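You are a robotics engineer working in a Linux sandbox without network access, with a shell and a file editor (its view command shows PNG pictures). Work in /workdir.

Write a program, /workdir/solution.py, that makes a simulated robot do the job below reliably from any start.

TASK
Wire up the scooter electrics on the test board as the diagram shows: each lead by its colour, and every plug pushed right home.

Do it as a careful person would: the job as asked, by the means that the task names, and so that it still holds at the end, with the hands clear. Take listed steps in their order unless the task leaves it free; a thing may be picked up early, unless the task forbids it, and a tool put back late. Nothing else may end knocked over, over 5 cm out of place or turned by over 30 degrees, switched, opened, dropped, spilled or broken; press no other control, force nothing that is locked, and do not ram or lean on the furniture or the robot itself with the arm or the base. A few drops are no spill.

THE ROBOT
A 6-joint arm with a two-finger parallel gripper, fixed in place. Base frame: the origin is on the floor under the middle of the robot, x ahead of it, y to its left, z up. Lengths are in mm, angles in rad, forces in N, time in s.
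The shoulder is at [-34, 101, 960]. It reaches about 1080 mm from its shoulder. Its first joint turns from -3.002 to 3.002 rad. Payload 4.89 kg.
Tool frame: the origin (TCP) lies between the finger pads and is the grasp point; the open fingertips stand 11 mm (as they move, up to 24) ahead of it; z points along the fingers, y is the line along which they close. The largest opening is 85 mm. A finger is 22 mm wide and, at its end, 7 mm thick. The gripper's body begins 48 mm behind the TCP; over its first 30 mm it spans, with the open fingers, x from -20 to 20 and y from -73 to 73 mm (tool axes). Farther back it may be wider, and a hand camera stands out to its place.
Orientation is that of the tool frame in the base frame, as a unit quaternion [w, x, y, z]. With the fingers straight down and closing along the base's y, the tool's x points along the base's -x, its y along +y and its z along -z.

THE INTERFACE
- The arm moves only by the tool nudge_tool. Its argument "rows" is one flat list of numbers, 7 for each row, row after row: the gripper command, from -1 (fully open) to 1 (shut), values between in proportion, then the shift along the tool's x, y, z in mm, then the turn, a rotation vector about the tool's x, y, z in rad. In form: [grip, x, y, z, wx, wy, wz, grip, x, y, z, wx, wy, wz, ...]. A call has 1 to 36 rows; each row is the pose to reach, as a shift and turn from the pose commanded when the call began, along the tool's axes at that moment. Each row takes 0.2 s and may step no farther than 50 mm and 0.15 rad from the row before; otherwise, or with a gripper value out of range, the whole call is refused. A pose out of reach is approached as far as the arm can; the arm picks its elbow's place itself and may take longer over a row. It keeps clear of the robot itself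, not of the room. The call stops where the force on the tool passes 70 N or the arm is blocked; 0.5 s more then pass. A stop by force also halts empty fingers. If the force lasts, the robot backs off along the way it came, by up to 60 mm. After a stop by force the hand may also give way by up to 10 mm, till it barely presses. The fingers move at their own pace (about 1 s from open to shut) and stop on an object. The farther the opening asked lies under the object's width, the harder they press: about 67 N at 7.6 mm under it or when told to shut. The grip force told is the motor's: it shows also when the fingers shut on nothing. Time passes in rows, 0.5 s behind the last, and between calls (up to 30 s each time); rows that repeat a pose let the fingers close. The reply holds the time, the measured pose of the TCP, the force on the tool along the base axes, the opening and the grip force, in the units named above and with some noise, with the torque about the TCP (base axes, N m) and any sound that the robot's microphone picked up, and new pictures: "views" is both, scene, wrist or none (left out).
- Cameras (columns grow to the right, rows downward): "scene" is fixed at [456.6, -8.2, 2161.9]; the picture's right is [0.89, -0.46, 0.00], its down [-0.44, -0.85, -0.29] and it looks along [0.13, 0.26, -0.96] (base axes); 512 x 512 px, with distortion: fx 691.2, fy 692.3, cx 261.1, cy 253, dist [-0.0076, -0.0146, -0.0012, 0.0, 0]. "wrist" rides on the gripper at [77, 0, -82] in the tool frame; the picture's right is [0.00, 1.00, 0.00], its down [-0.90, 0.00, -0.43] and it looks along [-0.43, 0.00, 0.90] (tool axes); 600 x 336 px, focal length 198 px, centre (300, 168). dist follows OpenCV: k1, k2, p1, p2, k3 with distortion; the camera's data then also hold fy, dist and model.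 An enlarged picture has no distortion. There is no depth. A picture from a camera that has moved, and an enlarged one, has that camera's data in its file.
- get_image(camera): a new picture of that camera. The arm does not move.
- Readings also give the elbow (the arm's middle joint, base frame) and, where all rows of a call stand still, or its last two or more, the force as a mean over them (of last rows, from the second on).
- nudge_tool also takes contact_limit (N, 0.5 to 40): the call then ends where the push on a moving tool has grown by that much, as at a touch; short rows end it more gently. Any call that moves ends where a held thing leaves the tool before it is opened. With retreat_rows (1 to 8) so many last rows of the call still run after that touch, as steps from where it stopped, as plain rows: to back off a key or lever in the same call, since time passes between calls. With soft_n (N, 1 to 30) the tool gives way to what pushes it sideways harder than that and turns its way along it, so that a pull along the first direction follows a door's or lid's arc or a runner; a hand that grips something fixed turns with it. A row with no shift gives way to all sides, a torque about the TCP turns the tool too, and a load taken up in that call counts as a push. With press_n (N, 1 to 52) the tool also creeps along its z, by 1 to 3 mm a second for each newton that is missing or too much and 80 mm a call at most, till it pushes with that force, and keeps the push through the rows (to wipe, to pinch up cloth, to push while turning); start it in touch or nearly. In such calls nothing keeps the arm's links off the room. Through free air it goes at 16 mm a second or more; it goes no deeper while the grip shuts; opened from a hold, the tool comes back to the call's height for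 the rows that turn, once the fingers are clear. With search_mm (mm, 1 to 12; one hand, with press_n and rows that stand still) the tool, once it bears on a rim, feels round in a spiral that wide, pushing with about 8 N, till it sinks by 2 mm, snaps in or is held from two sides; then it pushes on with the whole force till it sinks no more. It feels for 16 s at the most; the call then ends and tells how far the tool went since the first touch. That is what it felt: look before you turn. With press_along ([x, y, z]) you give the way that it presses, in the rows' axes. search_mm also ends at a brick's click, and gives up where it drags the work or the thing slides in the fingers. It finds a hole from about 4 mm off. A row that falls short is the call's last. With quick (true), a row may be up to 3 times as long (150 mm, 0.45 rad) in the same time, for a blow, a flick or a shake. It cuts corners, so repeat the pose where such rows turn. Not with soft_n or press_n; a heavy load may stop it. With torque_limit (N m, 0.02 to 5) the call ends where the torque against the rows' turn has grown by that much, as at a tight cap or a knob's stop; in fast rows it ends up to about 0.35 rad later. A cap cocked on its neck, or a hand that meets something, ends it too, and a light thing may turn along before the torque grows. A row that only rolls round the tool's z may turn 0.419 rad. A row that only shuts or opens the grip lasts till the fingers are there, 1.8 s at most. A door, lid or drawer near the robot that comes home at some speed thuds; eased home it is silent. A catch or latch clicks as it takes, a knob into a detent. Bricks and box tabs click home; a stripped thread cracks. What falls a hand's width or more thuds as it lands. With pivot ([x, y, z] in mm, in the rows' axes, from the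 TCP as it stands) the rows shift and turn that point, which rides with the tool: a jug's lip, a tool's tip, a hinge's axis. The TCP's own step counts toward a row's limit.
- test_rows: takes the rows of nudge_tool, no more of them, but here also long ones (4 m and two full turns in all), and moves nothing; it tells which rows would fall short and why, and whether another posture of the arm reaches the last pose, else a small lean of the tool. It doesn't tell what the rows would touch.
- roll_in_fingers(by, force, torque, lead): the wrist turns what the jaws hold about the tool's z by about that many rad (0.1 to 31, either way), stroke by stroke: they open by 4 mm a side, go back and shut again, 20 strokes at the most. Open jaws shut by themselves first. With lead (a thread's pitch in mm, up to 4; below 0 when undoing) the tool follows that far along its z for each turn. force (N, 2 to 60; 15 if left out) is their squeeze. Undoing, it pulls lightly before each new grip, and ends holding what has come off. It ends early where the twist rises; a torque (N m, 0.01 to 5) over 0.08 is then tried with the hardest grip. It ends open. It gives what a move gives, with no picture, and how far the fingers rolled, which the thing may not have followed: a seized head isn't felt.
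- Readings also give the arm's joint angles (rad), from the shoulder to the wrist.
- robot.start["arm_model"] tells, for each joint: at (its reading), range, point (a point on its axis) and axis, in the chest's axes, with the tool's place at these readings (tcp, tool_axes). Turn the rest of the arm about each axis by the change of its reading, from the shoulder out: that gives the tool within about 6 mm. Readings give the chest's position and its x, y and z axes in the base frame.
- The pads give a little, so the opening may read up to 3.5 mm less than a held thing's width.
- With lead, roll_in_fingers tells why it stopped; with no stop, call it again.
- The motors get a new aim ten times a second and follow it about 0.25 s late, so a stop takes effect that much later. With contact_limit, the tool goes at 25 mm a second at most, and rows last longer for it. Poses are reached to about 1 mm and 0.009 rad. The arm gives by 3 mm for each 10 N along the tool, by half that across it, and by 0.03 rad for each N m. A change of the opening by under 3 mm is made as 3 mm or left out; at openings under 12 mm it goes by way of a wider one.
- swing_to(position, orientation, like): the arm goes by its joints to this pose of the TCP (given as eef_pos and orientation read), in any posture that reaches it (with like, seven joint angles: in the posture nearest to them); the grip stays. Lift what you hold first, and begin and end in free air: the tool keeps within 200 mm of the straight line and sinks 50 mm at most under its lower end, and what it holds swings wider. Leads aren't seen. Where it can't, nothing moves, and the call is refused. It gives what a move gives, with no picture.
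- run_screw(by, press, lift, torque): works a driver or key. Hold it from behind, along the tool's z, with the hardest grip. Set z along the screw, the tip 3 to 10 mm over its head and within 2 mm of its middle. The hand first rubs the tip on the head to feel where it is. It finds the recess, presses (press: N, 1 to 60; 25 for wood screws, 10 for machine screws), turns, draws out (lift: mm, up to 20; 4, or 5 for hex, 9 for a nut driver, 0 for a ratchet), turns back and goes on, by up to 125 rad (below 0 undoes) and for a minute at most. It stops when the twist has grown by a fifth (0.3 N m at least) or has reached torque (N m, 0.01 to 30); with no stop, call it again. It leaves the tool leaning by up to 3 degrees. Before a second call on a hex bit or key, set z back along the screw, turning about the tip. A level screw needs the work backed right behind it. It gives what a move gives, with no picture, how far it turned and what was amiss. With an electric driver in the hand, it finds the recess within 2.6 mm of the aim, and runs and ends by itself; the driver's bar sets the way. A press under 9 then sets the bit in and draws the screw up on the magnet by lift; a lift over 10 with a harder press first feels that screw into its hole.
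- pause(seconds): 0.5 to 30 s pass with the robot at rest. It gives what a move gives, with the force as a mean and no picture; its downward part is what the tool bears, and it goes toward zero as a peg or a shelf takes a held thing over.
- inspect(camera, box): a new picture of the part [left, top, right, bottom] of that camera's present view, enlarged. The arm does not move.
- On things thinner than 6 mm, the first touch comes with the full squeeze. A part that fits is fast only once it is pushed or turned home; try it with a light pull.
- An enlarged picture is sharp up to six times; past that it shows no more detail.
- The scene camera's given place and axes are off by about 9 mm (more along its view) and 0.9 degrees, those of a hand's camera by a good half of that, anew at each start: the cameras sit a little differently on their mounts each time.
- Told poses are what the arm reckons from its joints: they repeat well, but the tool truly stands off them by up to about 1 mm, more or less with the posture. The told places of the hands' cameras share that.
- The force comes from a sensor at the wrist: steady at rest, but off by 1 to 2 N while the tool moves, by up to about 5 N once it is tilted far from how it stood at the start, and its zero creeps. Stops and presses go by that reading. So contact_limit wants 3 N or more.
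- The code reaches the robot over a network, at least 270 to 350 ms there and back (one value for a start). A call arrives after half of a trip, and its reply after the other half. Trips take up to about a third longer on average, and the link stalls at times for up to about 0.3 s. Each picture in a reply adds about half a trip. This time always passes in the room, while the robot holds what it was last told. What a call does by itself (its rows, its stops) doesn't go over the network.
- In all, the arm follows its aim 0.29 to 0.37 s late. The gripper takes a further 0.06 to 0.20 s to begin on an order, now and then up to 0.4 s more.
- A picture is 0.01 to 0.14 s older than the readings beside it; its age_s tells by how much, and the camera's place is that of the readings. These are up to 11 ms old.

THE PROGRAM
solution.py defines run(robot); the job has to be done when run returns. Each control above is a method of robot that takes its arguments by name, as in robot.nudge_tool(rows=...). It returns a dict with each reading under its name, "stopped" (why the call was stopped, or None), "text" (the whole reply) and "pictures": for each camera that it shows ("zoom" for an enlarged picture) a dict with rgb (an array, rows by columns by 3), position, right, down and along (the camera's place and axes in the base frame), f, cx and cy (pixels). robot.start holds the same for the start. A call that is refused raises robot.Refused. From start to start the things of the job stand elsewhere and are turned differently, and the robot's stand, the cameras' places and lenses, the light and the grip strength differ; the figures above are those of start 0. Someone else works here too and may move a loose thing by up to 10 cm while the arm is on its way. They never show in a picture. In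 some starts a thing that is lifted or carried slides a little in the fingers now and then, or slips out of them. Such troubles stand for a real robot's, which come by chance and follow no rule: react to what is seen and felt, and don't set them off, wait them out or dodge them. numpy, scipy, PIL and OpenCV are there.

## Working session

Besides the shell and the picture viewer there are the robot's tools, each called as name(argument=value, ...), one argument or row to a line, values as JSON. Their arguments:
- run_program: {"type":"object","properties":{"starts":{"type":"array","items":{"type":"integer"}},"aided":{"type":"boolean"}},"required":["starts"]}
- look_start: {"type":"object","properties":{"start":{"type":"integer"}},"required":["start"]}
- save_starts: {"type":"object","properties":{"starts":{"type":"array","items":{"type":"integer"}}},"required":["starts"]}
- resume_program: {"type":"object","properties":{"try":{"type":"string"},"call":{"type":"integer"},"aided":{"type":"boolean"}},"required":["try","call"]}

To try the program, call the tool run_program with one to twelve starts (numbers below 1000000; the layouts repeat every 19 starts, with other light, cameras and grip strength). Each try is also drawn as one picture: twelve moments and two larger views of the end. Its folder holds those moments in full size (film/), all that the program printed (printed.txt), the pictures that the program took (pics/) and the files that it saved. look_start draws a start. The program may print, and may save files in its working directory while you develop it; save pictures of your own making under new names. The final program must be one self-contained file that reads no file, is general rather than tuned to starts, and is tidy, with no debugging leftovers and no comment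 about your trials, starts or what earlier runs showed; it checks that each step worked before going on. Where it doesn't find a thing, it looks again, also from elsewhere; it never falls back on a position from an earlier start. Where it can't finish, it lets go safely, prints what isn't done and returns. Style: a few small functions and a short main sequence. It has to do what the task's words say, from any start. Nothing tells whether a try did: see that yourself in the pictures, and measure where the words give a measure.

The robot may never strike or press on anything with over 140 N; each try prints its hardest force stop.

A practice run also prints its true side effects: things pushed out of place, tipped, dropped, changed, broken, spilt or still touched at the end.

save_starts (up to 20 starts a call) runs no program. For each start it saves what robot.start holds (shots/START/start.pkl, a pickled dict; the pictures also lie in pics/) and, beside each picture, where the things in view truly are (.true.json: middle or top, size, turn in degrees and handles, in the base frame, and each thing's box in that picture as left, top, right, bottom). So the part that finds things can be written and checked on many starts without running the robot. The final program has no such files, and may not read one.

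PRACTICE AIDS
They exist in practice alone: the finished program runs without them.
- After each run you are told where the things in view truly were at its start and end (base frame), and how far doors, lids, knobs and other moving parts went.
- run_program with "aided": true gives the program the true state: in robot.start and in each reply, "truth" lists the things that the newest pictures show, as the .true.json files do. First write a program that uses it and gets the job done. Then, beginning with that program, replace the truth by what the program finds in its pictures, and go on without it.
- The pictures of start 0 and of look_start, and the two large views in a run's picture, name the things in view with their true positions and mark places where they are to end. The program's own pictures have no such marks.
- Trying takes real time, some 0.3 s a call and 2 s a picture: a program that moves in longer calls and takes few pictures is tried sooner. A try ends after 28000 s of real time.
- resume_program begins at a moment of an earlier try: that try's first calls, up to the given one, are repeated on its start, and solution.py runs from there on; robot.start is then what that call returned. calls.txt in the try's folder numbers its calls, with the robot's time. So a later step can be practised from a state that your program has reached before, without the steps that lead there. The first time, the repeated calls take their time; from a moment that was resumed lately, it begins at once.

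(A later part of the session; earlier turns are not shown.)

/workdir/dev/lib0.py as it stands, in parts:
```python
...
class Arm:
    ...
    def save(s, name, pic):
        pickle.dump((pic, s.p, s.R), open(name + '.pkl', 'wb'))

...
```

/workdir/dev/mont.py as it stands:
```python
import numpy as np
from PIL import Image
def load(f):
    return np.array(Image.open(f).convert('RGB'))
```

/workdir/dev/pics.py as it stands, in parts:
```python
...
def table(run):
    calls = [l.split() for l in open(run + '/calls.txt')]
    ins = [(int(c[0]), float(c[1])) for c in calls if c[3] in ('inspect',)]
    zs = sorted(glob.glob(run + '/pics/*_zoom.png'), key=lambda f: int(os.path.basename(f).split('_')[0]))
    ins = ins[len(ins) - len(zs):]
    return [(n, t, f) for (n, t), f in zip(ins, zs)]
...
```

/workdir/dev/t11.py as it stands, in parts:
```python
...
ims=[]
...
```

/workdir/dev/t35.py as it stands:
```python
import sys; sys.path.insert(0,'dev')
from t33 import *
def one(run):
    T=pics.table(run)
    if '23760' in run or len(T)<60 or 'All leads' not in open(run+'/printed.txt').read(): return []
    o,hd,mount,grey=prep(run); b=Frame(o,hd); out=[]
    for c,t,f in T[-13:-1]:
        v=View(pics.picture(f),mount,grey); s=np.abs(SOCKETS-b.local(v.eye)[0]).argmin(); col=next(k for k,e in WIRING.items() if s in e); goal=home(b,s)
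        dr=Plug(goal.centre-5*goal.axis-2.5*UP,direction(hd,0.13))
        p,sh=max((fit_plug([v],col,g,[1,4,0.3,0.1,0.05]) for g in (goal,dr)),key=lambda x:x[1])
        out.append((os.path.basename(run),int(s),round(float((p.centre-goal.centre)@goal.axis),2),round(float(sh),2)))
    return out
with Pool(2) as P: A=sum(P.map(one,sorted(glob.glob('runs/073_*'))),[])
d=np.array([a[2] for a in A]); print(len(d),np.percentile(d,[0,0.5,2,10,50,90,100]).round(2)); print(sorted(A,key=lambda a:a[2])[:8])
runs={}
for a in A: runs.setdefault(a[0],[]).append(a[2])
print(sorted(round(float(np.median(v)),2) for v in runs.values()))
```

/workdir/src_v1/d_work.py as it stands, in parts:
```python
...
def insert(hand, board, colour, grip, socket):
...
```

View /workdir/tmp/m.png

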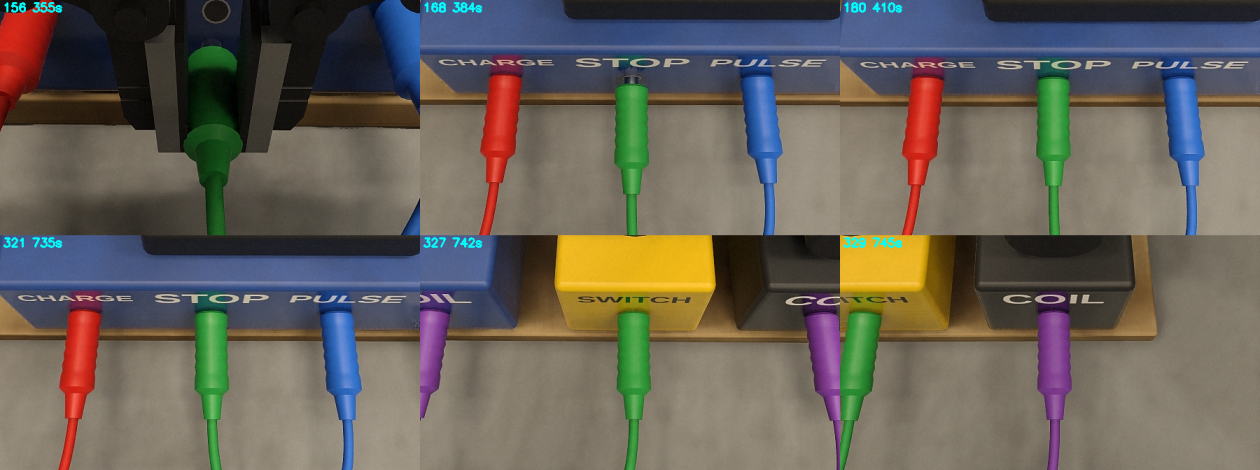

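run_program(
  starts=[119796,268198,887170,716421,563945,760276,895934,689848,114005,143323,899833,940046],
)

```text
start 119796: the program ran to its end; ended at 675 s after 314 calls; force stops 0; side effects: none; picture: runs/074_start119796/film.png
truly, at the start (base frame, mm): yellow lead middle [347.0, 301.0, 743.0]; yellow plug middle [406.0, 380.0, 746.0], turned -58.0 degrees; yellow plug middle [444.0, 319.0, 746.0], turned -58.0 degrees; red lead middle [513.0, 255.0, 743.0]; red plug middle [533.0, 352.0, 746.0], turned -33.0 degrees; red plug middle [593.0, 313.0, 746.0], turned -33.0 degrees; white lead middle [571.0, 175.0, 743.0]; white plug middle [631.0, 253.0, 746.0], turned -59.0 degrees; white plug middle [669.0, 192.0, 746.0], turned -59.0 degrees; purple lead middle [686.0, 51.0, 743.0]; purple plug middle [708.0, 146.0, 746.0], turned -35.0 degrees; purple plug middle [768.0, 105.0, 746.0], turned -35.0 degrees; blue lead middle [782.0, -51.0, 743.0]; blue plug middle [808.0, 44.0, 746.0], turned -36.0 degrees; blue plug middle [866.0, 1.0, 746.0], turned -36.0 degrees; green lead middle [866.0, -129.0, 743.0]
truly, at the end (base frame, mm): yellow lead middle [555.0, 288.0, 766.0]; yellow plug middle [539.0, 412.0, 781.0], turned -45.0 degrees; yellow plug middle [677.0, 274.0, 782.0], turned -45.0 degrees; red lead middle [655.0, 188.0, 764.0]; red plug middle [642.0, 310.0, 782.0], turned -45.0 degrees; red plug middle [776.0, 175.0, 782.0], turned -45.0 degrees; white lead middle [464.0, 368.0, 763.0]; white plug middle [472.0, 479.0, 781.0], turned -46.0 degrees; white plug middle [574.0, 377.0, 782.0], turned -45.0 degrees; purple lead middle [878.0, -44.0, 765.0]; purple plug middle [882.0, 69.0, 782.0], turned -45.0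 degrees; purple plug middle [992.0, -40.0, 782.0], turned -44.0 degrees; blue lead middle [725.0, 117.0, 766.0]; blue plug middle [713.0, 239.0, 782.0], turned -44.0 degrees; blue plug middle [847.0, 105.0, 782.0], turned -45.0 degrees; green lead middle [819.0, 21.0, 765.0]
All leads are plugged in.

start 268198: the program ran to its end; ended at 740 s after 321 calls; force stops 0; side effects: none; picture: runs/074_start268198/film.png
truly, at the start (base frame, mm): yellow lead middle [328.0, 512.0, 743.0]; yellow plug middle [369.0, 603.0, 746.0], turned -46.0 degrees; yellow plug middle [418.0, 550.0, 747.0], turned -45.0 degrees; red lead middle [418.0, 527.0, 743.0]; red plug middle [499.0, 583.0, 746.0], turned -77.0 degrees; red plug middle [516.0, 513.0, 746.0], turned -77.0 degrees; white lead middle [544.0, 363.0, 743.0]; white plug middle [575.0, 457.0, 746.0], turned -39.0 degrees; white plug middle [631.0, 411.0, 746.0], turned -39.0 degrees; purple lead middle [660.0, 314.0, 743.0]; purple plug middle [730.0, 383.0, 746.0], turned -67.0 degrees; purple plug middle [758.0, 317.0, 746.0], turned -67.0 degrees; blue lead middle [714.0, 119.0, 742.0]; blue plug middle [688.0, 213.0, 747.0], turned 2.0 degrees; blue plug middle [721.0, 206.0, 747.0], turned 17.0 degrees; green lead middle [801.0, 96.0, 743.0]
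truly, at the end (base frame, mm): yellow lead middle [555.0, 501.0, 766.0]; yellow plug middle [539.0, 624.0, 782.0], turned -45.0 degrees; yellow plug middle [677.0, 486.0, 782.0], turned -46.0 degrees; red lead middle [655.0, 401.0, 763.0]; red plug middle [642.0, 522.0, 782.0], turned -45.0 degrees; red plug middle [776.0, 387.0, 782.0], turned -45.0 degrees; white lead middle [464.0, 580.0, 765.0]; white plug middle [472.0, 691.0, 782.0], turned -45.0 degrees; white plug middle [575.0, 589.0, 782.0], turned -45.0 degrees; purple lead middle [878.0, 168.0, 766.0]; purple plug middle [882.0, 281.0, 782.0], turned -45.0 degrees; purple plug middle [992.0, 172.0, 782.0], turned -45.0 degrees; blue lead middle [725.0, 330.0, 766.0]; blue plug middle [713.0, 451.0, 782.0], turned -45.0 degrees; blue plug middle [847.0, 317.0, 782.0], turned -45.0 degrees; green lead middle [818.0, 233.0, 767.0]
All leads are plugged in.

start 887170: the program ran to its end; ended at 682 s after 319 calls; force stops 0; side effects: none; picture: runs/074_start887170/film.png
truly, at the start (base frame, mm): yellow lead middle [251.0, 320.0, 743.0]; yellow plug middle [332.0, 376.0, 746.0], turned -77.0 degrees; yellow plug middle [349.0, 306.0, 746.0], turned -77.0 degrees; red lead middle [417.0, 230.0, 743.0]; red plug middle [439.0, 326.0, 746.0], turned -35.0 degrees; red plug middle [499.0, 286.0, 746.0], turned -35.0 degrees; white lead middle [502.0, 97.0, 743.0]; white plug middle [552.0, 182.0, 746.0], turned -52.0 degrees; white plug middle [597.0, 125.0, 746.0], turned -52.0 degrees; purple lead middle [608.0, 39.0, 743.0]; purple plug middle [656.0, 125.0, 746.0], turned -51.0 degrees; purple plug middle [702.0, 69.0, 746.0], turned -51.0 degrees; blue lead middle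 [697.0, -113.0, 743.0]; blue plug middle [726.0, -19.0, 746.0], turned -38.0 degrees; blue plug middle [782.0, -64.0, 746.0], turned -38.0 degrees; green lead middle [788.0, -199.0, 743.0]
truly, at the end (base frame, mm): yellow lead middle [520.0, 253.0, 766.0]; yellow plug middle [504.0, 377.0, 781.0], turned -45.0 degrees; yellow plug middle [642.0, 239.0, 782.0], turned -45.0 degrees; red lead middle [619.0, 152.0, 764.0]; red plug middle [607.0, 274.0, 782.0], turned -45.0 degrees; red plug middle [741.0, 140.0, 782.0], turned -46.0 degrees; white lead middle [427.0, 334.0, 765.0]; white plug middle [437.0, 444.0, 782.0], turned -45.0 degrees; white plug middle [539.0, 341.0, 782.0], turned -45.0 degrees; purple lead middle [843.0, -80.0, 765.0]; purple plug middle [847.0, 34.0, 782.0], turned -45.0 degrees; purple plug middle [957.0, -76.0, 782.0], turned -45.0 degrees; blue lead middle [689.0, 82.0, 769.0]; blue plug middle [677.0, 203.0, 782.0], turned -45.0 degrees; blue plug middle [812.0, 69.0, 782.0], turned -45.0 degrees; green lead middle [783.0, -15.0, 766.0]
All leads are plugged in.

start 716421: the program ran to its end; ended at 676 s after 307 calls; force stops 0; side effects: none; picture: runs/074_start716421/film.png
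truly, at the start (base frame, mm): yellow lead middle [275.0, 519.0, 743.0]; yellow plug middle [304.0, 613.0, 746.0], turned -39.0 degrees; yellow plug middle [360.0, 568.0, 746.0], turned -39.0 degrees; red lead middle [307.0, 407.0, 743.0]; red plug middle [379.0, 474.0, 746.0], turned -69.0 degrees; red plug middle [405.0, 407.0, 746.0], turned -69.0 degrees; white lead middle [459.0, 327.0, 743.0]; white plug middle [496.0, 419.0, 746.0], turned -43.0 degrees; white plug middle [548.0, 370.0, 746.0], turned -43.0 degrees; purple lead middle [545.0, 226.0, 743.0]; purple plug middle [579.0, 319.0, 746.0], turned -41.0 degrees; purple plug middle [633.0, 271.0, 746.0], turned -41.0 degrees; blue lead middle [602.0, 107.0, 743.0]; blue plug middle [624.0, 203.0, 746.0], turned -34.0 degrees; blue plug middle [683.0, 163.0, 746.0], turned -34.0 degrees; green lead middle [770.0, 46.0, 743.0]
truly, at the end (base frame, mm): yellow lead middle [449.0, 465.0, 767.0]; yellow plug middle [433.0, 589.0, 782.0], turned -45.0 degrees; yellow plug middle [571.0, 451.0, 782.0], turned -45.0 degrees; red lead middle [549.0, 364.0, 764.0]; red plug middle [536.0, 486.0, 781.0], turned -45.0 degrees; red plug middle [670.0, 352.0, 782.0], turned -45.0 degrees; white lead middle [358.0, 544.0, 766.0]; white plug middle [366.0, 656.0, 782.0], turned -45.0 degrees; white plug middle [468.0, 554.0, 782.0], turned -45.0 degrees; purple lead middle [772.0, 132.0, 766.0]; purple plug middle [776.0, 246.0, 782.0], turned -45.0 degrees; purple plug middle [886.0, 136.0, 782.0], turned -45.0 degrees; blue lead middle [619.0, 294.0, 768.0]; blue plug middle [606.0, 416.0, 782.0], turned -45.0 degrees; blue plug middle [741.0, 281.0, 782.0], turned -45.0 degrees; green lead middle [712.0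, 197.0, 767.0]
All leads are plugged in.

start 563945: the program ran to its end; ended at 684 s after 309 calls; force stops 0; side effects: none; picture: runs/074_start563945/film.png
truly, at the start (base frame, mm): yellow lead middle [285.0, 536.0, 743.0]; yellow plug middle [332.0, 623.0, 746.0], turned -50.0 degrees; yellow plug middle [378.0, 568.0, 746.0], turned -50.0 degrees; red lead middle [364.0, 319.0, 742.0]; red plug middle [416.0, 403.0, 746.0], turned -54.0 degrees; red plug middle [459.0, 345.0, 746.0], turned -54.0 degrees; white lead middle [473.0, 367.0, 743.0]; white plug middle [522.0, 453.0, 746.0], turned -51.0 degrees; white plug middle [567.0, 397.0, 746.0], turned -51.0 degrees; purple lead middle [543.0, 214.0, 743.0]; purple plug middle [559.0, 311.0, 746.0], turned -31.0 degrees; purple plug middle [621.0, 274.0, 746.0], turned -31.0 degrees; blue lead middle [514.0, 158.0, 743.0]; blue plug middle [556.0, 248.0, 747.0], turned -45.0 degrees; blue plug middle [605.0, 195.0, 746.0], turned -46.0 degrees; green lead middle [688.0, 142.0, 743.0]
truly, at the end (base frame, mm): yellow lead middle [449.0, 465.0, 767.0]; yellow plug middle [433.0, 589.0, 782.0], turned -45.0 degrees; yellow plug middle [571.0, 451.0, 782.0], turned -46.0 degrees; red lead middle [549.0, 364.0, 764.0]; red plug middle [536.0, 486.0, 782.0], turned -45.0 degrees; red plug middle [670.0, 352.0, 782.0], turned -45.0 degrees; white lead middle [358.0, 544.0, 764.0]; white plug middle [366.0, 656.0, 781.0], turned -46.0 degrees; white plug middle [468.0, 553.0, 781.0], turned -45.0 degrees; purple lead middle [772.0, 132.0, 765.0]; purple plug middle [776.0, 246.0, 781.0], turned -45.0 degrees; purple plug middle [886.0, 136.0, 782.0], turned -45.0 degrees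; blue lead middle [619.0, 294.0, 766.0]; blue plug middle [607.0, 415.0, 782.0], turned -44.0 degrees; blue plug middle [741.0, 281.0, 782.0], turned -45.0 degrees; green lead middle [712.0, 197.0, 765.0]
All leads are plugged in.

start 760276: the program ran to its end; ended at 688 s after 314 calls; force stops 0; side effects: none; picture: runs/074_start760276/film.png
truly, at the start (base frame, mm): yellow lead middle [157.0, 441.0, 743.0]; yellow plug middle [176.0, 538.0, 746.0], turned -33.0 degrees; yellow plug middle [236.0, 499.0, 746.0], turned -33.0 degrees; red lead middle [284.0, 274.0, 743.0]; red plug middle [352.0, 346.0, 746.0], turned -65.0 degrees; red plug middle [382.0, 281.0, 746.0], turned -65.0 degrees; white lead middle [378.0, 305.0, 743.0]; white plug middle [423.0, 394.0, 746.0], turned -48.0 degrees; white plug middle [471.0, 340.0, 746.0], turned -48.0 degrees; purple lead middle [488.0, 187.0, 743.0]; purple plug middle [501.0, 284.0, 746.0], turned -29.0 degrees; purple plug middle [564.0, 249.0, 746.0], turned -29.0 degrees; blue lead middle [497.0, 94.0, 743.0]; blue plug middle [575.0, 153.0, 746.0], turned -74.0 degrees; blue plug middle [595.0, 84.0, 746.0], turned -74.0 degrees; green lead middle [726.0, -84.0, 743.0]
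truly, at the end (base frame, mm): yellow lead middle [378.0, 395.0, 766.0]; yellow plug middle [362.0, 518.0, 781.0], turned -45.0 degrees; yellow plug middle [500.0, 380.0, 782.0], turned -46.0 degrees; red lead middle [478.0, 294.0, 763.0]; red plug middle [465.0, 416.0, 782.0], turned -45.0 degrees; red plug middle [599.0, 281.0, 781.0], turned -46.0 degrees; white lead middle [287.0, 474.0, 765.0]; white plug middle [295.0, 585.0, 782.0], turned -45.0 degrees; white plug middle [398.0, 483.0, 782.0], turned -45.0 degrees; purple lead middle [701.0, 61.0, 767.0]; purple plug middle [705.0, 175.0, 782.0], turned -45.0 degrees; purple plug middle [815.0, 66.0, 782.0], turned -44.0 degrees; blue lead middle [548.0, 224.0, 766.0]; blue plug middle [536.0, 345.0, 782.0], turned -45.0 degrees; blue plug middle [670.0, 211.0, 782.0], turned -46.0 degrees; green lead middle [642.0, 127.0, 766.0]
All leads are plugged in.

start 895934: the program ran to its end; ended at 689 s after 310 calls; force stops 0; side effects: none; picture: runs/074_start895934/film.png
truly, at the start (base frame, mm): yellow lead middle [403.0, 422.0, 743.0]; yellow plug middle [440.0, 513.0, 746.0], turned -44.0 degrees; yellow plug middle [492.0, 463.0, 746.0], turned -44.0 degrees; red lead middle [456.0, 337.0, 743.0]; red plug middle [521.0, 411.0, 746.0], turned -62.0 degrees; red plug middle [554.0, 348.0, 746.0], turned -62.0 degrees; white lead middle [557.0, 278.0, 743.0]; white plug middle [637.0, 336.0, 746.0], turned -75.0 degrees; white plug middle [655.0, 267.0, 746.0], turned -75.0 degrees; purple lead middle [759.0, 147.0, 743.0]; purple plug middle [752.0, 245.0, 746.0], turned -17.0 degrees; purple plug middle [821.0, 223.0, 746.0], turned -17.0 degrees; blue lead middle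 [639.0, 113.0, 742.0]; blue plug middle [704.0, 187.0, 746.0], turned -62.0 degrees; blue plug middle [737.0, 124.0, 747.0], turned -63.0 degrees; green lead middle [854.0, 10.0, 743.0]
truly, at the end (base frame, mm): yellow lead middle [591.0, 395.0, 766.0]; yellow plug middle [575.0, 518.0, 782.0], turned -45.0 degrees; yellow plug middle [712.0, 380.0, 782.0], turned -45.0 degrees; red lead middle [690.0, 293.0, 764.0]; red plug middle [677.0, 416.0, 781.0], turned -45.0 degrees; red plug middle [811.0, 281.0, 782.0], turned -46.0 degrees; white lead middle [499.0, 474.0, 765.0]; white plug middle [507.0, 585.0, 782.0], turned -45.0 degrees; white plug middle [610.0, 483.0, 781.0], turned -45.0 degrees; purple lead middle [913.0, 62.0, 766.0]; purple plug middle [918.0, 175.0, 782.0], turned -45.0 degrees; purple plug middle [1027.0, 66.0, 782.0], turned -45.0 degrees; blue lead middle [759.0, 223.0, 768.0]; blue plug middle [748.0, 345.0, 782.0], turned -44.0 degrees; blue plug middle [882.0, 211.0, 782.0], turned -45.0 degrees; green lead middle [854.0, 126.0, 767.0]
All leads are plugged in.

start 689848: the program ran to its end; ended at 679 s after 315 calls; force stops 0; side effects: none; picture: runs/074_start689848/film.png
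truly, at the start (base frame, mm): yellow lead middle [295.0, 447.0, 743.0]; yellow plug middle [340.0, 534.0, 746.0], turned -48.0 degrees; yellow plug middle [388.0, 481.0, 746.0], turned -48.0 degrees; red lead middle [371.0, 279.0, 743.0]; red plug middle [384.0, 377.0, 746.0], turned -29.0 degrees; red plug middle [447.0, 341.0, 746.0], turned -29.0 degrees; white lead middle [478.0, 175.0, 743.0]; white plug middle [524.0, 262.0, 746.0], turned -49.0 degrees; white plug middle [571.0, 208.0, 746.0], turned -49.0 degrees; purple lead middle [606.0, 149.0, 743.0]; purple plug middle [648.0, 238.0, 746.0], turned -47.0 degrees; purple plug middle [698.0, 186.0, 746.0], turned -47.0 degrees; blue lead middle [696.0, -7.0, 743.0]; blue plug middle [707.0, 91.0, 746.0], turned -28.0 degrees; blue plug middle [771.0, 57.0, 746.0], turned -28.0 degrees; green lead middle [776.0, -67.0, 743.0]
truly, at the end (base frame, mm): yellow lead middle [484.0, 359.0, 768.0]; yellow plug middle [469.0, 483.0, 782.0], turned -45.0 degrees; yellow plug middle [606.0, 345.0, 782.0], turned -46.0 degrees; red lead middle [584.0, 258.0, 765.0]; red plug middle [571.0, 380.0, 782.0], turned -45.0 degrees; red plug middle [705.0, 246.0, 782.0], turned -46.0 degrees; white lead middle [391.0, 440.0, 765.0]; white plug middle [401.0, 550.0, 781.0], turned -46.0 degrees; white plug middle [504.0, 448.0, 782.0], turned -45.0 degrees; purple lead middle [807.0, 26.0, 766.0]; purple plug middle [812.0, 140.0, 782.0], turned -45.0 degrees; purple plug middle [921.0, 30.0, 782.0], turned -45.0 degrees; blue lead middle [654.0, 188.0, 767.0]; blue plug middle [642.0, 310.0, 782.0], turned -45.0 degrees; blue plug middle [776.0, 175.0, 782.0], turned -45.0 degrees; green lead middle [748.0, 91.0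, 766.0]
All leads are plugged in.

start 114005: the program ran to its end; ended at 719 s after 317 calls; force stops 0; side effects: none; picture: runs/074_start114005/film.png
truly, at the start (base frame, mm): yellow lead middle [289.0, 332.0, 742.0]; yellow plug middle [353.0, 407.0, 746.0], turned -62.0 degrees; yellow plug middle [387.0, 344.0, 746.0], turned -62.0 degrees; red lead middle [471.0, 266.0, 743.0]; red plug middle [488.0, 363.0, 746.0], turned -32.0 degrees; red plug middle [550.0, 326.0, 746.0], turned -32.0 degrees; white lead middle [536.0, 211.0, 743.0]; white plug middle [604.0, 282.0, 746.0], turned -65.0 degrees; white plug middle [634.0, 217.0, 746.0], turned -65.0 degrees; purple lead middle [617.0, 130.0, 743.0]; purple plug middle [686.0, 200.0, 746.0], turned -66.0 degrees; purple plug middle [715.0, 134.0, 746.0], turned -66.0 degrees; blue lead middle [671.0, -5.0, 743.0]; blue plug middle [751.0, 53.0, 746.0], turned -75.0 degrees; blue plug middle [769.0, -17.0, 746.0], turned -75.0 degrees; green lead middle [791.0, -133.0, 743.0]
truly, at the end (base frame, mm): yellow lead middle [555.0, 289.0, 767.0]; yellow plug middle [539.0, 412.0, 782.0], turned -45.0 degrees; yellow plug middle [677.0, 274.0, 782.0], turned -45.0 degrees; red lead middle [655.0, 187.0, 765.0]; red plug middle [642.0, 309.0, 781.0], turned -45.0 degrees; red plug middle [776.0, 175.0, 782.0], turned -45.0 degrees; white lead middle [464.0, 368.0, 766.0]; white plug middle [472.0, 479.0, 782.0], turned -45.0 degrees; white plug middle [575.0, 377.0, 782.0], turned -45.0 degrees; purple lead middle [878.0, -45.0, 766.0]; purple plug middle [882.0, 69.0, 782.0], turned -45.0 degrees; purple plug middle [992.0, -41.0, 782.0], turned -44.0 degrees; blue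 lead middle [724.0, 117.0, 768.0]; blue plug middle [713.0, 239.0, 782.0], turned -45.0 degrees; blue plug middle [847.0, 105.0, 782.0], turned -45.0 degrees; green lead middle [818.0, 20.0, 766.0]
All leads are plugged in.

start 143323: the program ran to its end; ended at 692 s after 312 calls; force stops 0; side effects: none; picture: runs/074_start143323/film.png
truly, at the start (base frame, mm): yellow lead middle [285.0, 536.0, 743.0]; yellow plug middle [332.0, 623.0, 746.0], turned -50.0 degrees; yellow plug middle [378.0, 568.0, 746.0], turned -50.0 degrees; red lead middle [364.0, 319.0, 742.0]; red plug middle [416.0, 403.0, 746.0], turned -54.0 degrees; red plug middle [459.0, 345.0, 746.0], turned -54.0 degrees; white lead middle [473.0, 367.0, 743.0]; white plug middle [522.0, 453.0, 746.0], turned -51.0 degrees; white plug middle [567.0, 397.0, 746.0], turned -51.0 degrees; purple lead middle [543.0, 214.0, 743.0]; purple plug middle [559.0, 311.0, 746.0], turned -31.0 degrees; purple plug middle [621.0, 274.0, 746.0], turned -31.0 degrees; blue lead middle [514.0, 158.0, 743.0]; blue plug middle [556.0, 248.0, 747.0], turned -45.0 degrees; blue plug middle [605.0, 195.0, 746.0], turned -46.0 degrees; green lead middle [688.0, 142.0, 743.0]
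truly, at the end (base frame, mm): yellow lead middle [449.0, 465.0, 766.0]; yellow plug middle [433.0, 589.0, 782.0], turned -45.0 degrees; yellow plug middle [571.0, 451.0, 782.0], turned -46.0 degrees; red lead middle [549.0, 364.0, 764.0]; red plug middle [536.0, 486.0, 782.0], turned -45.0 degrees; red plug middle [670.0, 352.0, 782.0], turned -46.0 degrees; white lead middle [358.0, 544.0, 765.0]; white plug middle [366.0, 656.0, 782.0], turned -45.0 degrees; white plug middle [468.0, 553.0, 782.0], turned -45.0 degrees; purple lead middle [772.0, 132.0, 764.0]; purple plug middle [776.0, 246.0, 782.0], turned -45.0 degrees; purple plug middle [886.0, 136.0, 782.0], turned -44.0 degrees; blue lead middle [619.0, 294.0, 765.0]; blue plug middle [607.0, 415.0, 782.0], turned -44.0 degrees; blue plug middle [741.0, 281.0, 781.0], turned -45.0 degrees; green lead middle [713.0, 197.0, 765.0]
All leads are plugged in.

start 899833: the program ran to its end; ended at 729 s after 324 calls; force stops 0; side effects: none; picture: runs/074_start899833/film.png
truly, at the start (base frame, mm): yellow lead middle [323.0, 438.0, 743.0]; yellow plug middle [329.0, 537.0, 746.0], turned -25.0 degrees; yellow plug middle [395.0, 507.0, 746.0], turned -25.0 degrees; red lead middle [443.0, 404.0, 743.0]; red plug middle [482.0, 495.0, 746.0], turned -45.0 degrees; red plug middle [533.0, 444.0, 746.0], turned -45.0 degrees; white lead middle [516.0, 294.0, 743.0]; white plug middle [556.0, 384.0, 746.0], turned -46.0 degrees; white plug middle [607.0, 332.0, 746.0], turned -46.0 degrees; purple lead middle [591.0, 187.0, 743.0]; purple plug middle [638.0, 274.0, 746.0], turned -50.0 degrees; purple plug middle [685.0, 219.0, 746.0], turned -50.0 degrees; blue lead middle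 [673.0, 94.0, 743.0]; blue plug middle [710.0, 186.0, 746.0], turned -43.0 degrees; blue plug middle [762.0, 137.0, 746.0], turned -43.0 degrees; green lead middle [741.0, -24.0, 743.0]
truly, at the end (base frame, mm): yellow lead middle [484.0, 430.0, 767.0]; yellow plug middle [469.0, 554.0, 782.0], turned -45.0 degrees; yellow plug middle [606.0, 416.0, 781.0], turned -45.0 degrees; red lead middle [585.0, 329.0, 764.0]; red plug middle [571.0, 451.0, 782.0], turned -45.0 degrees; red plug middle [705.0, 317.0, 782.0], turned -45.0 degrees; white lead middle [393.0, 509.0, 765.0]; white plug middle [401.0, 621.0, 781.0], turned -46.0 degrees; white plug middle [504.0, 518.0, 782.0], turned -45.0 degrees; purple lead middle [808.0, 97.0, 765.0]; purple plug middle [812.0, 211.0, 782.0], turned -45.0 degrees; purple plug middle [921.0, 101.0, 782.0], turned -45.0 degrees; blue lead middle [654.0, 259.0, 767.0]; blue plug middle [642.0, 380.0, 782.0], turned -44.0 degrees; blue plug middle [776.0, 246.0, 782.0], turned -46.0 degrees; green lead middle [747.0, 162.0, 767.0]
All leads are plugged in.

start 940046: the program ran to its end; ended at 748 s after 337 calls; force stops 0; side effects: none; picture: runs/074_start940046/film.png
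truly, at the start (base frame, mm): yellow lead middle [446.0, 381.0, 743.0]; yellow plug middle [423.0, 477.0, 746.0], turned -8.0 degrees; yellow plug middle [494.0, 467.0, 746.0], turned -8.0 degrees; red lead middle [540.0, 371.0, 743.0]; red plug middle [577.0, 463.0, 746.0], turned -43.0 degrees; red plug middle [629.0, 414.0, 746.0], turned -43.0 degrees; white lead middle [623.0, 234.0, 743.0]; white plug middle [652.0, 329.0, 746.0], turned -38.0 degrees; white plug middle [708.0, 285.0, 746.0], turned -38.0 degrees; purple lead middle [703.0, 142.0, 743.0]; purple plug middle [746.0, 230.0, 746.0], turned -47.0 degrees; purple plug middle [795.0, 177.0, 746.0], turned -47.0 degrees; blue lead middle [796.0, 68.0, 743.0]; blue plug middle [827.0, 161.0, 746.0], turned -39.0 degrees; blue plug middle [883.0, 116.0, 746.0], turned -39.0 degrees; green lead middle [910.0, -40.0, 743.0]
truly, at the end (base frame, mm): yellow lead middle [591.0, 394.0, 767.0]; yellow plug middle [575.0, 518.0, 782.0], turned -45.0 degrees; yellow plug middle [713.0, 380.0, 782.0], turned -45.0 degrees; red lead middle [690.0, 294.0, 765.0]; red plug middle [677.0, 416.0, 782.0], turned -45.0 degrees; red plug middle [811.0, 281.0, 782.0], turned -46.0 degrees; white lead middle [500.0, 473.0, 767.0]; white plug middle [508.0, 585.0, 782.0], turned -45.0 degrees; white plug middle [610.0, 483.0, 782.0], turned -45.0 degrees; purple lead middle [914.0, 61.0, 766.0]; purple plug middle [918.0, 175.0, 782.0], turned -45.0 degrees; purple plug middle [1027.0, 66.0, 782.0], turned -45.0 degrees; blue lead middle [760.0, 224.0, 767.0]; blue plug middle [748.0, 345.0, 782.0], turned -45.0 degrees; blue plug middle [882.0, 210.0, 782.0], turned -45.0 degrees; green lead middle [854.0, 127.0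, 767.0]
Setback with the white lead: the fingers cannot get at the plug.
Setback with the white lead: the fingers cannot get at the plug.
All leads are plugged in.
```

```bash
cd /workdir && sed -i -E "s#0[0-9][0-9]_#074_#" dev/t35.py && timeout 550 python3 dev/t35.py; python3 - <<'E'
import sys,glob; sys.path.insert(0,'dev')
import pics, cv2, numpy as np
from mont import load
from PIL import Image
rows=[]
for r in sorted(glob.glob('runs/07[34]_*')):
    T=pics.table(r)[-13:-1]; ims=[]
    for n,t,f in T:
        im=load(f)[::-1,::-1]; h,w=im.shape[:2]
        im=im[h//2-100:h//2+10,w//2-100:w//2+100]
        ims.append(cv2.resize(np.ascontiguousarray(im),(110,60),interpolation=cv2.INTER_AREA))
    row=np.hstack(ims); cv2.putText(row,r[-6:],(2,56),0,0.35,(0,255,255),1); rows.append(row)
Image.fromarray(np.vstack(rows)).save('tmp/final_074.png')
E
cmp solution.py tmp/final_g.py && echo "final build in place"; grep -n -E "open\(|truth|log\(|pickle|import os" solution.py; python3 -m pyflakes solution.py 2>/dev/null | head; cat runs/07[34]_*/printed.txt | sort | uniq -c
```

```text
144 [-0.5  -0.46 -0.36 -0.1   0.26  0.59  1.27]
[('074_start563945', 0, -0.5, 1.0), ('074_start940046', 10, -0.44, 0.79), ('074_start563945', 2, -0.39, 1.0), ('074_start887170', 10, -0.35, 0.85), ('074_start563945', 4, -0.17, 1.0), ('074_start119796', 2, -0.16, 1.0), ('074_start716421', 10, -0.16, 0.68), ('074_start119796', 11, -0.13, 1.0)]
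[-0.04, 0.09, 0.1, 0.17, 0.17, 0.22, 0.24, 0.26, 0.29, 0.36, 0.45, 0.66]
final build in place
284:    image = np.log(cv2.GaussianBlur(view.picture["rgb"].mean(2, dtype=np.float32), (0, 0), 0.5) + 15)
285:    face = view.sample(image, grid, outside=np.log(15))
     24 All leads are plugged in.
      1 Setback with the green lead: the plug did not snap in while it was held.
      2 Setback with the white lead: the fingers cannot get at the plug.
```

View /workdir/tmp/final_074.png

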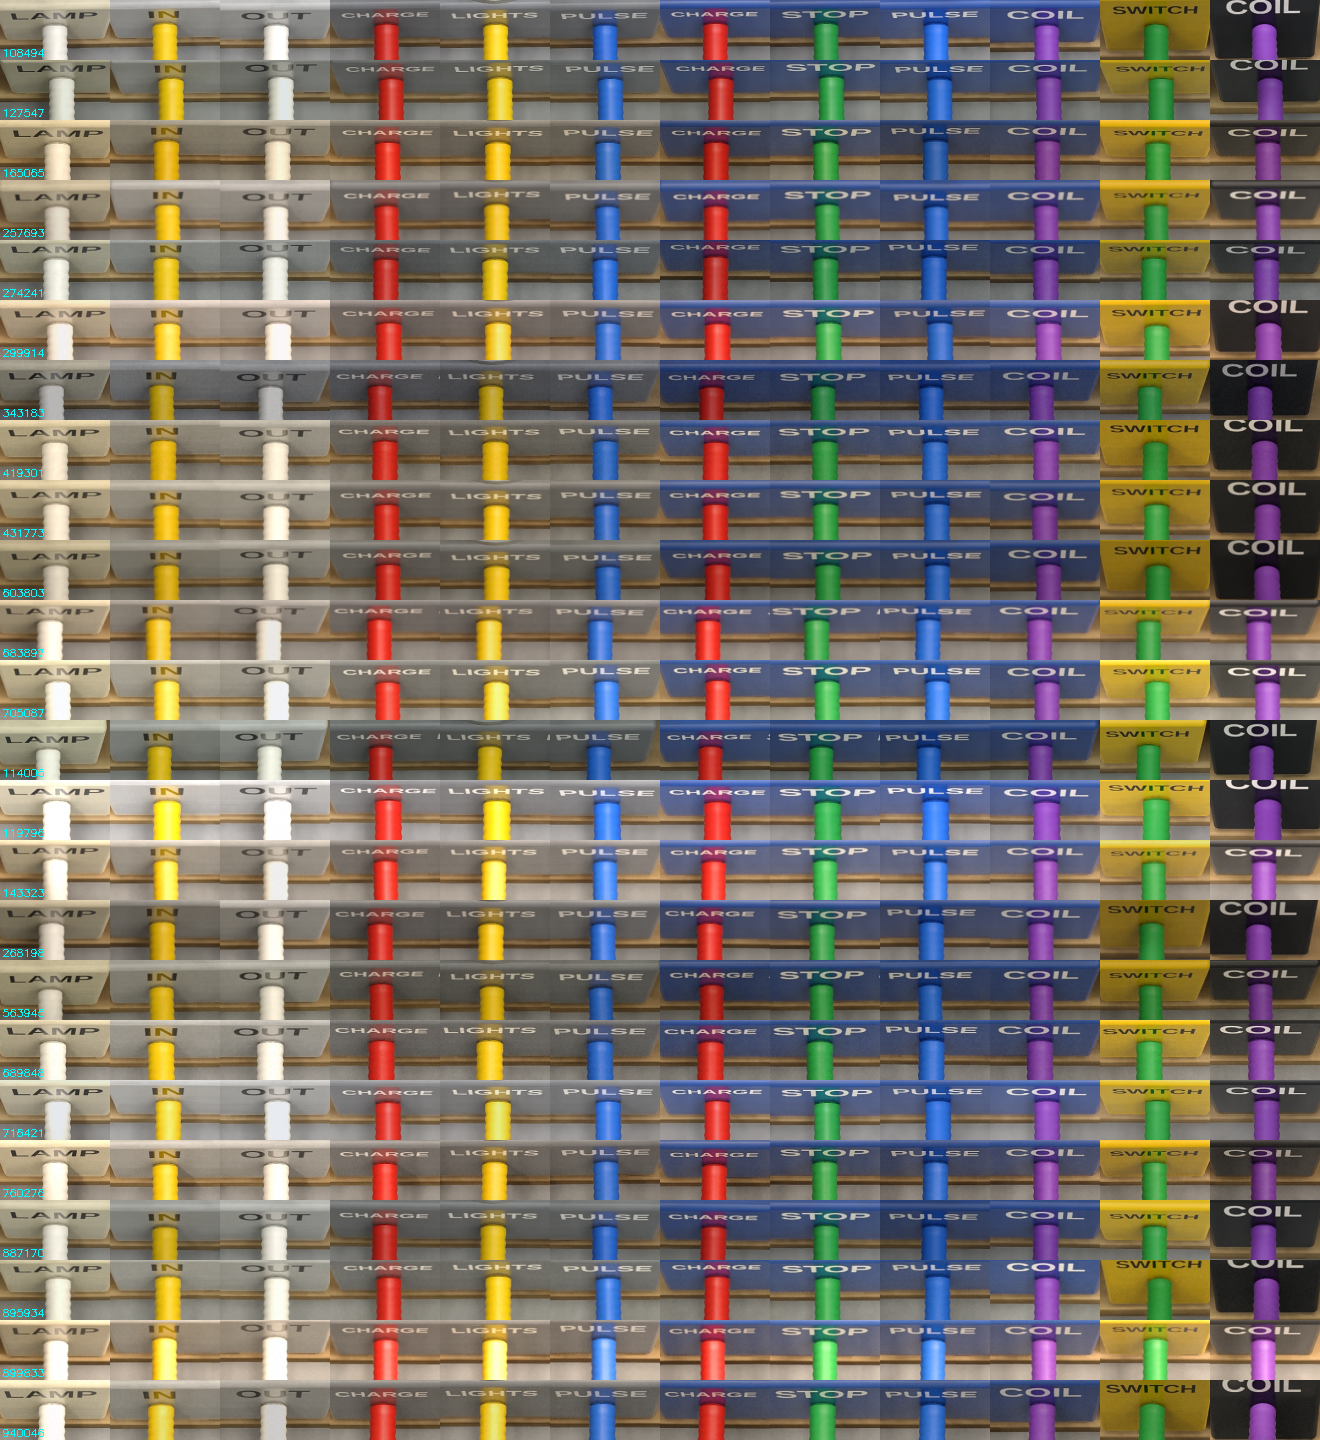

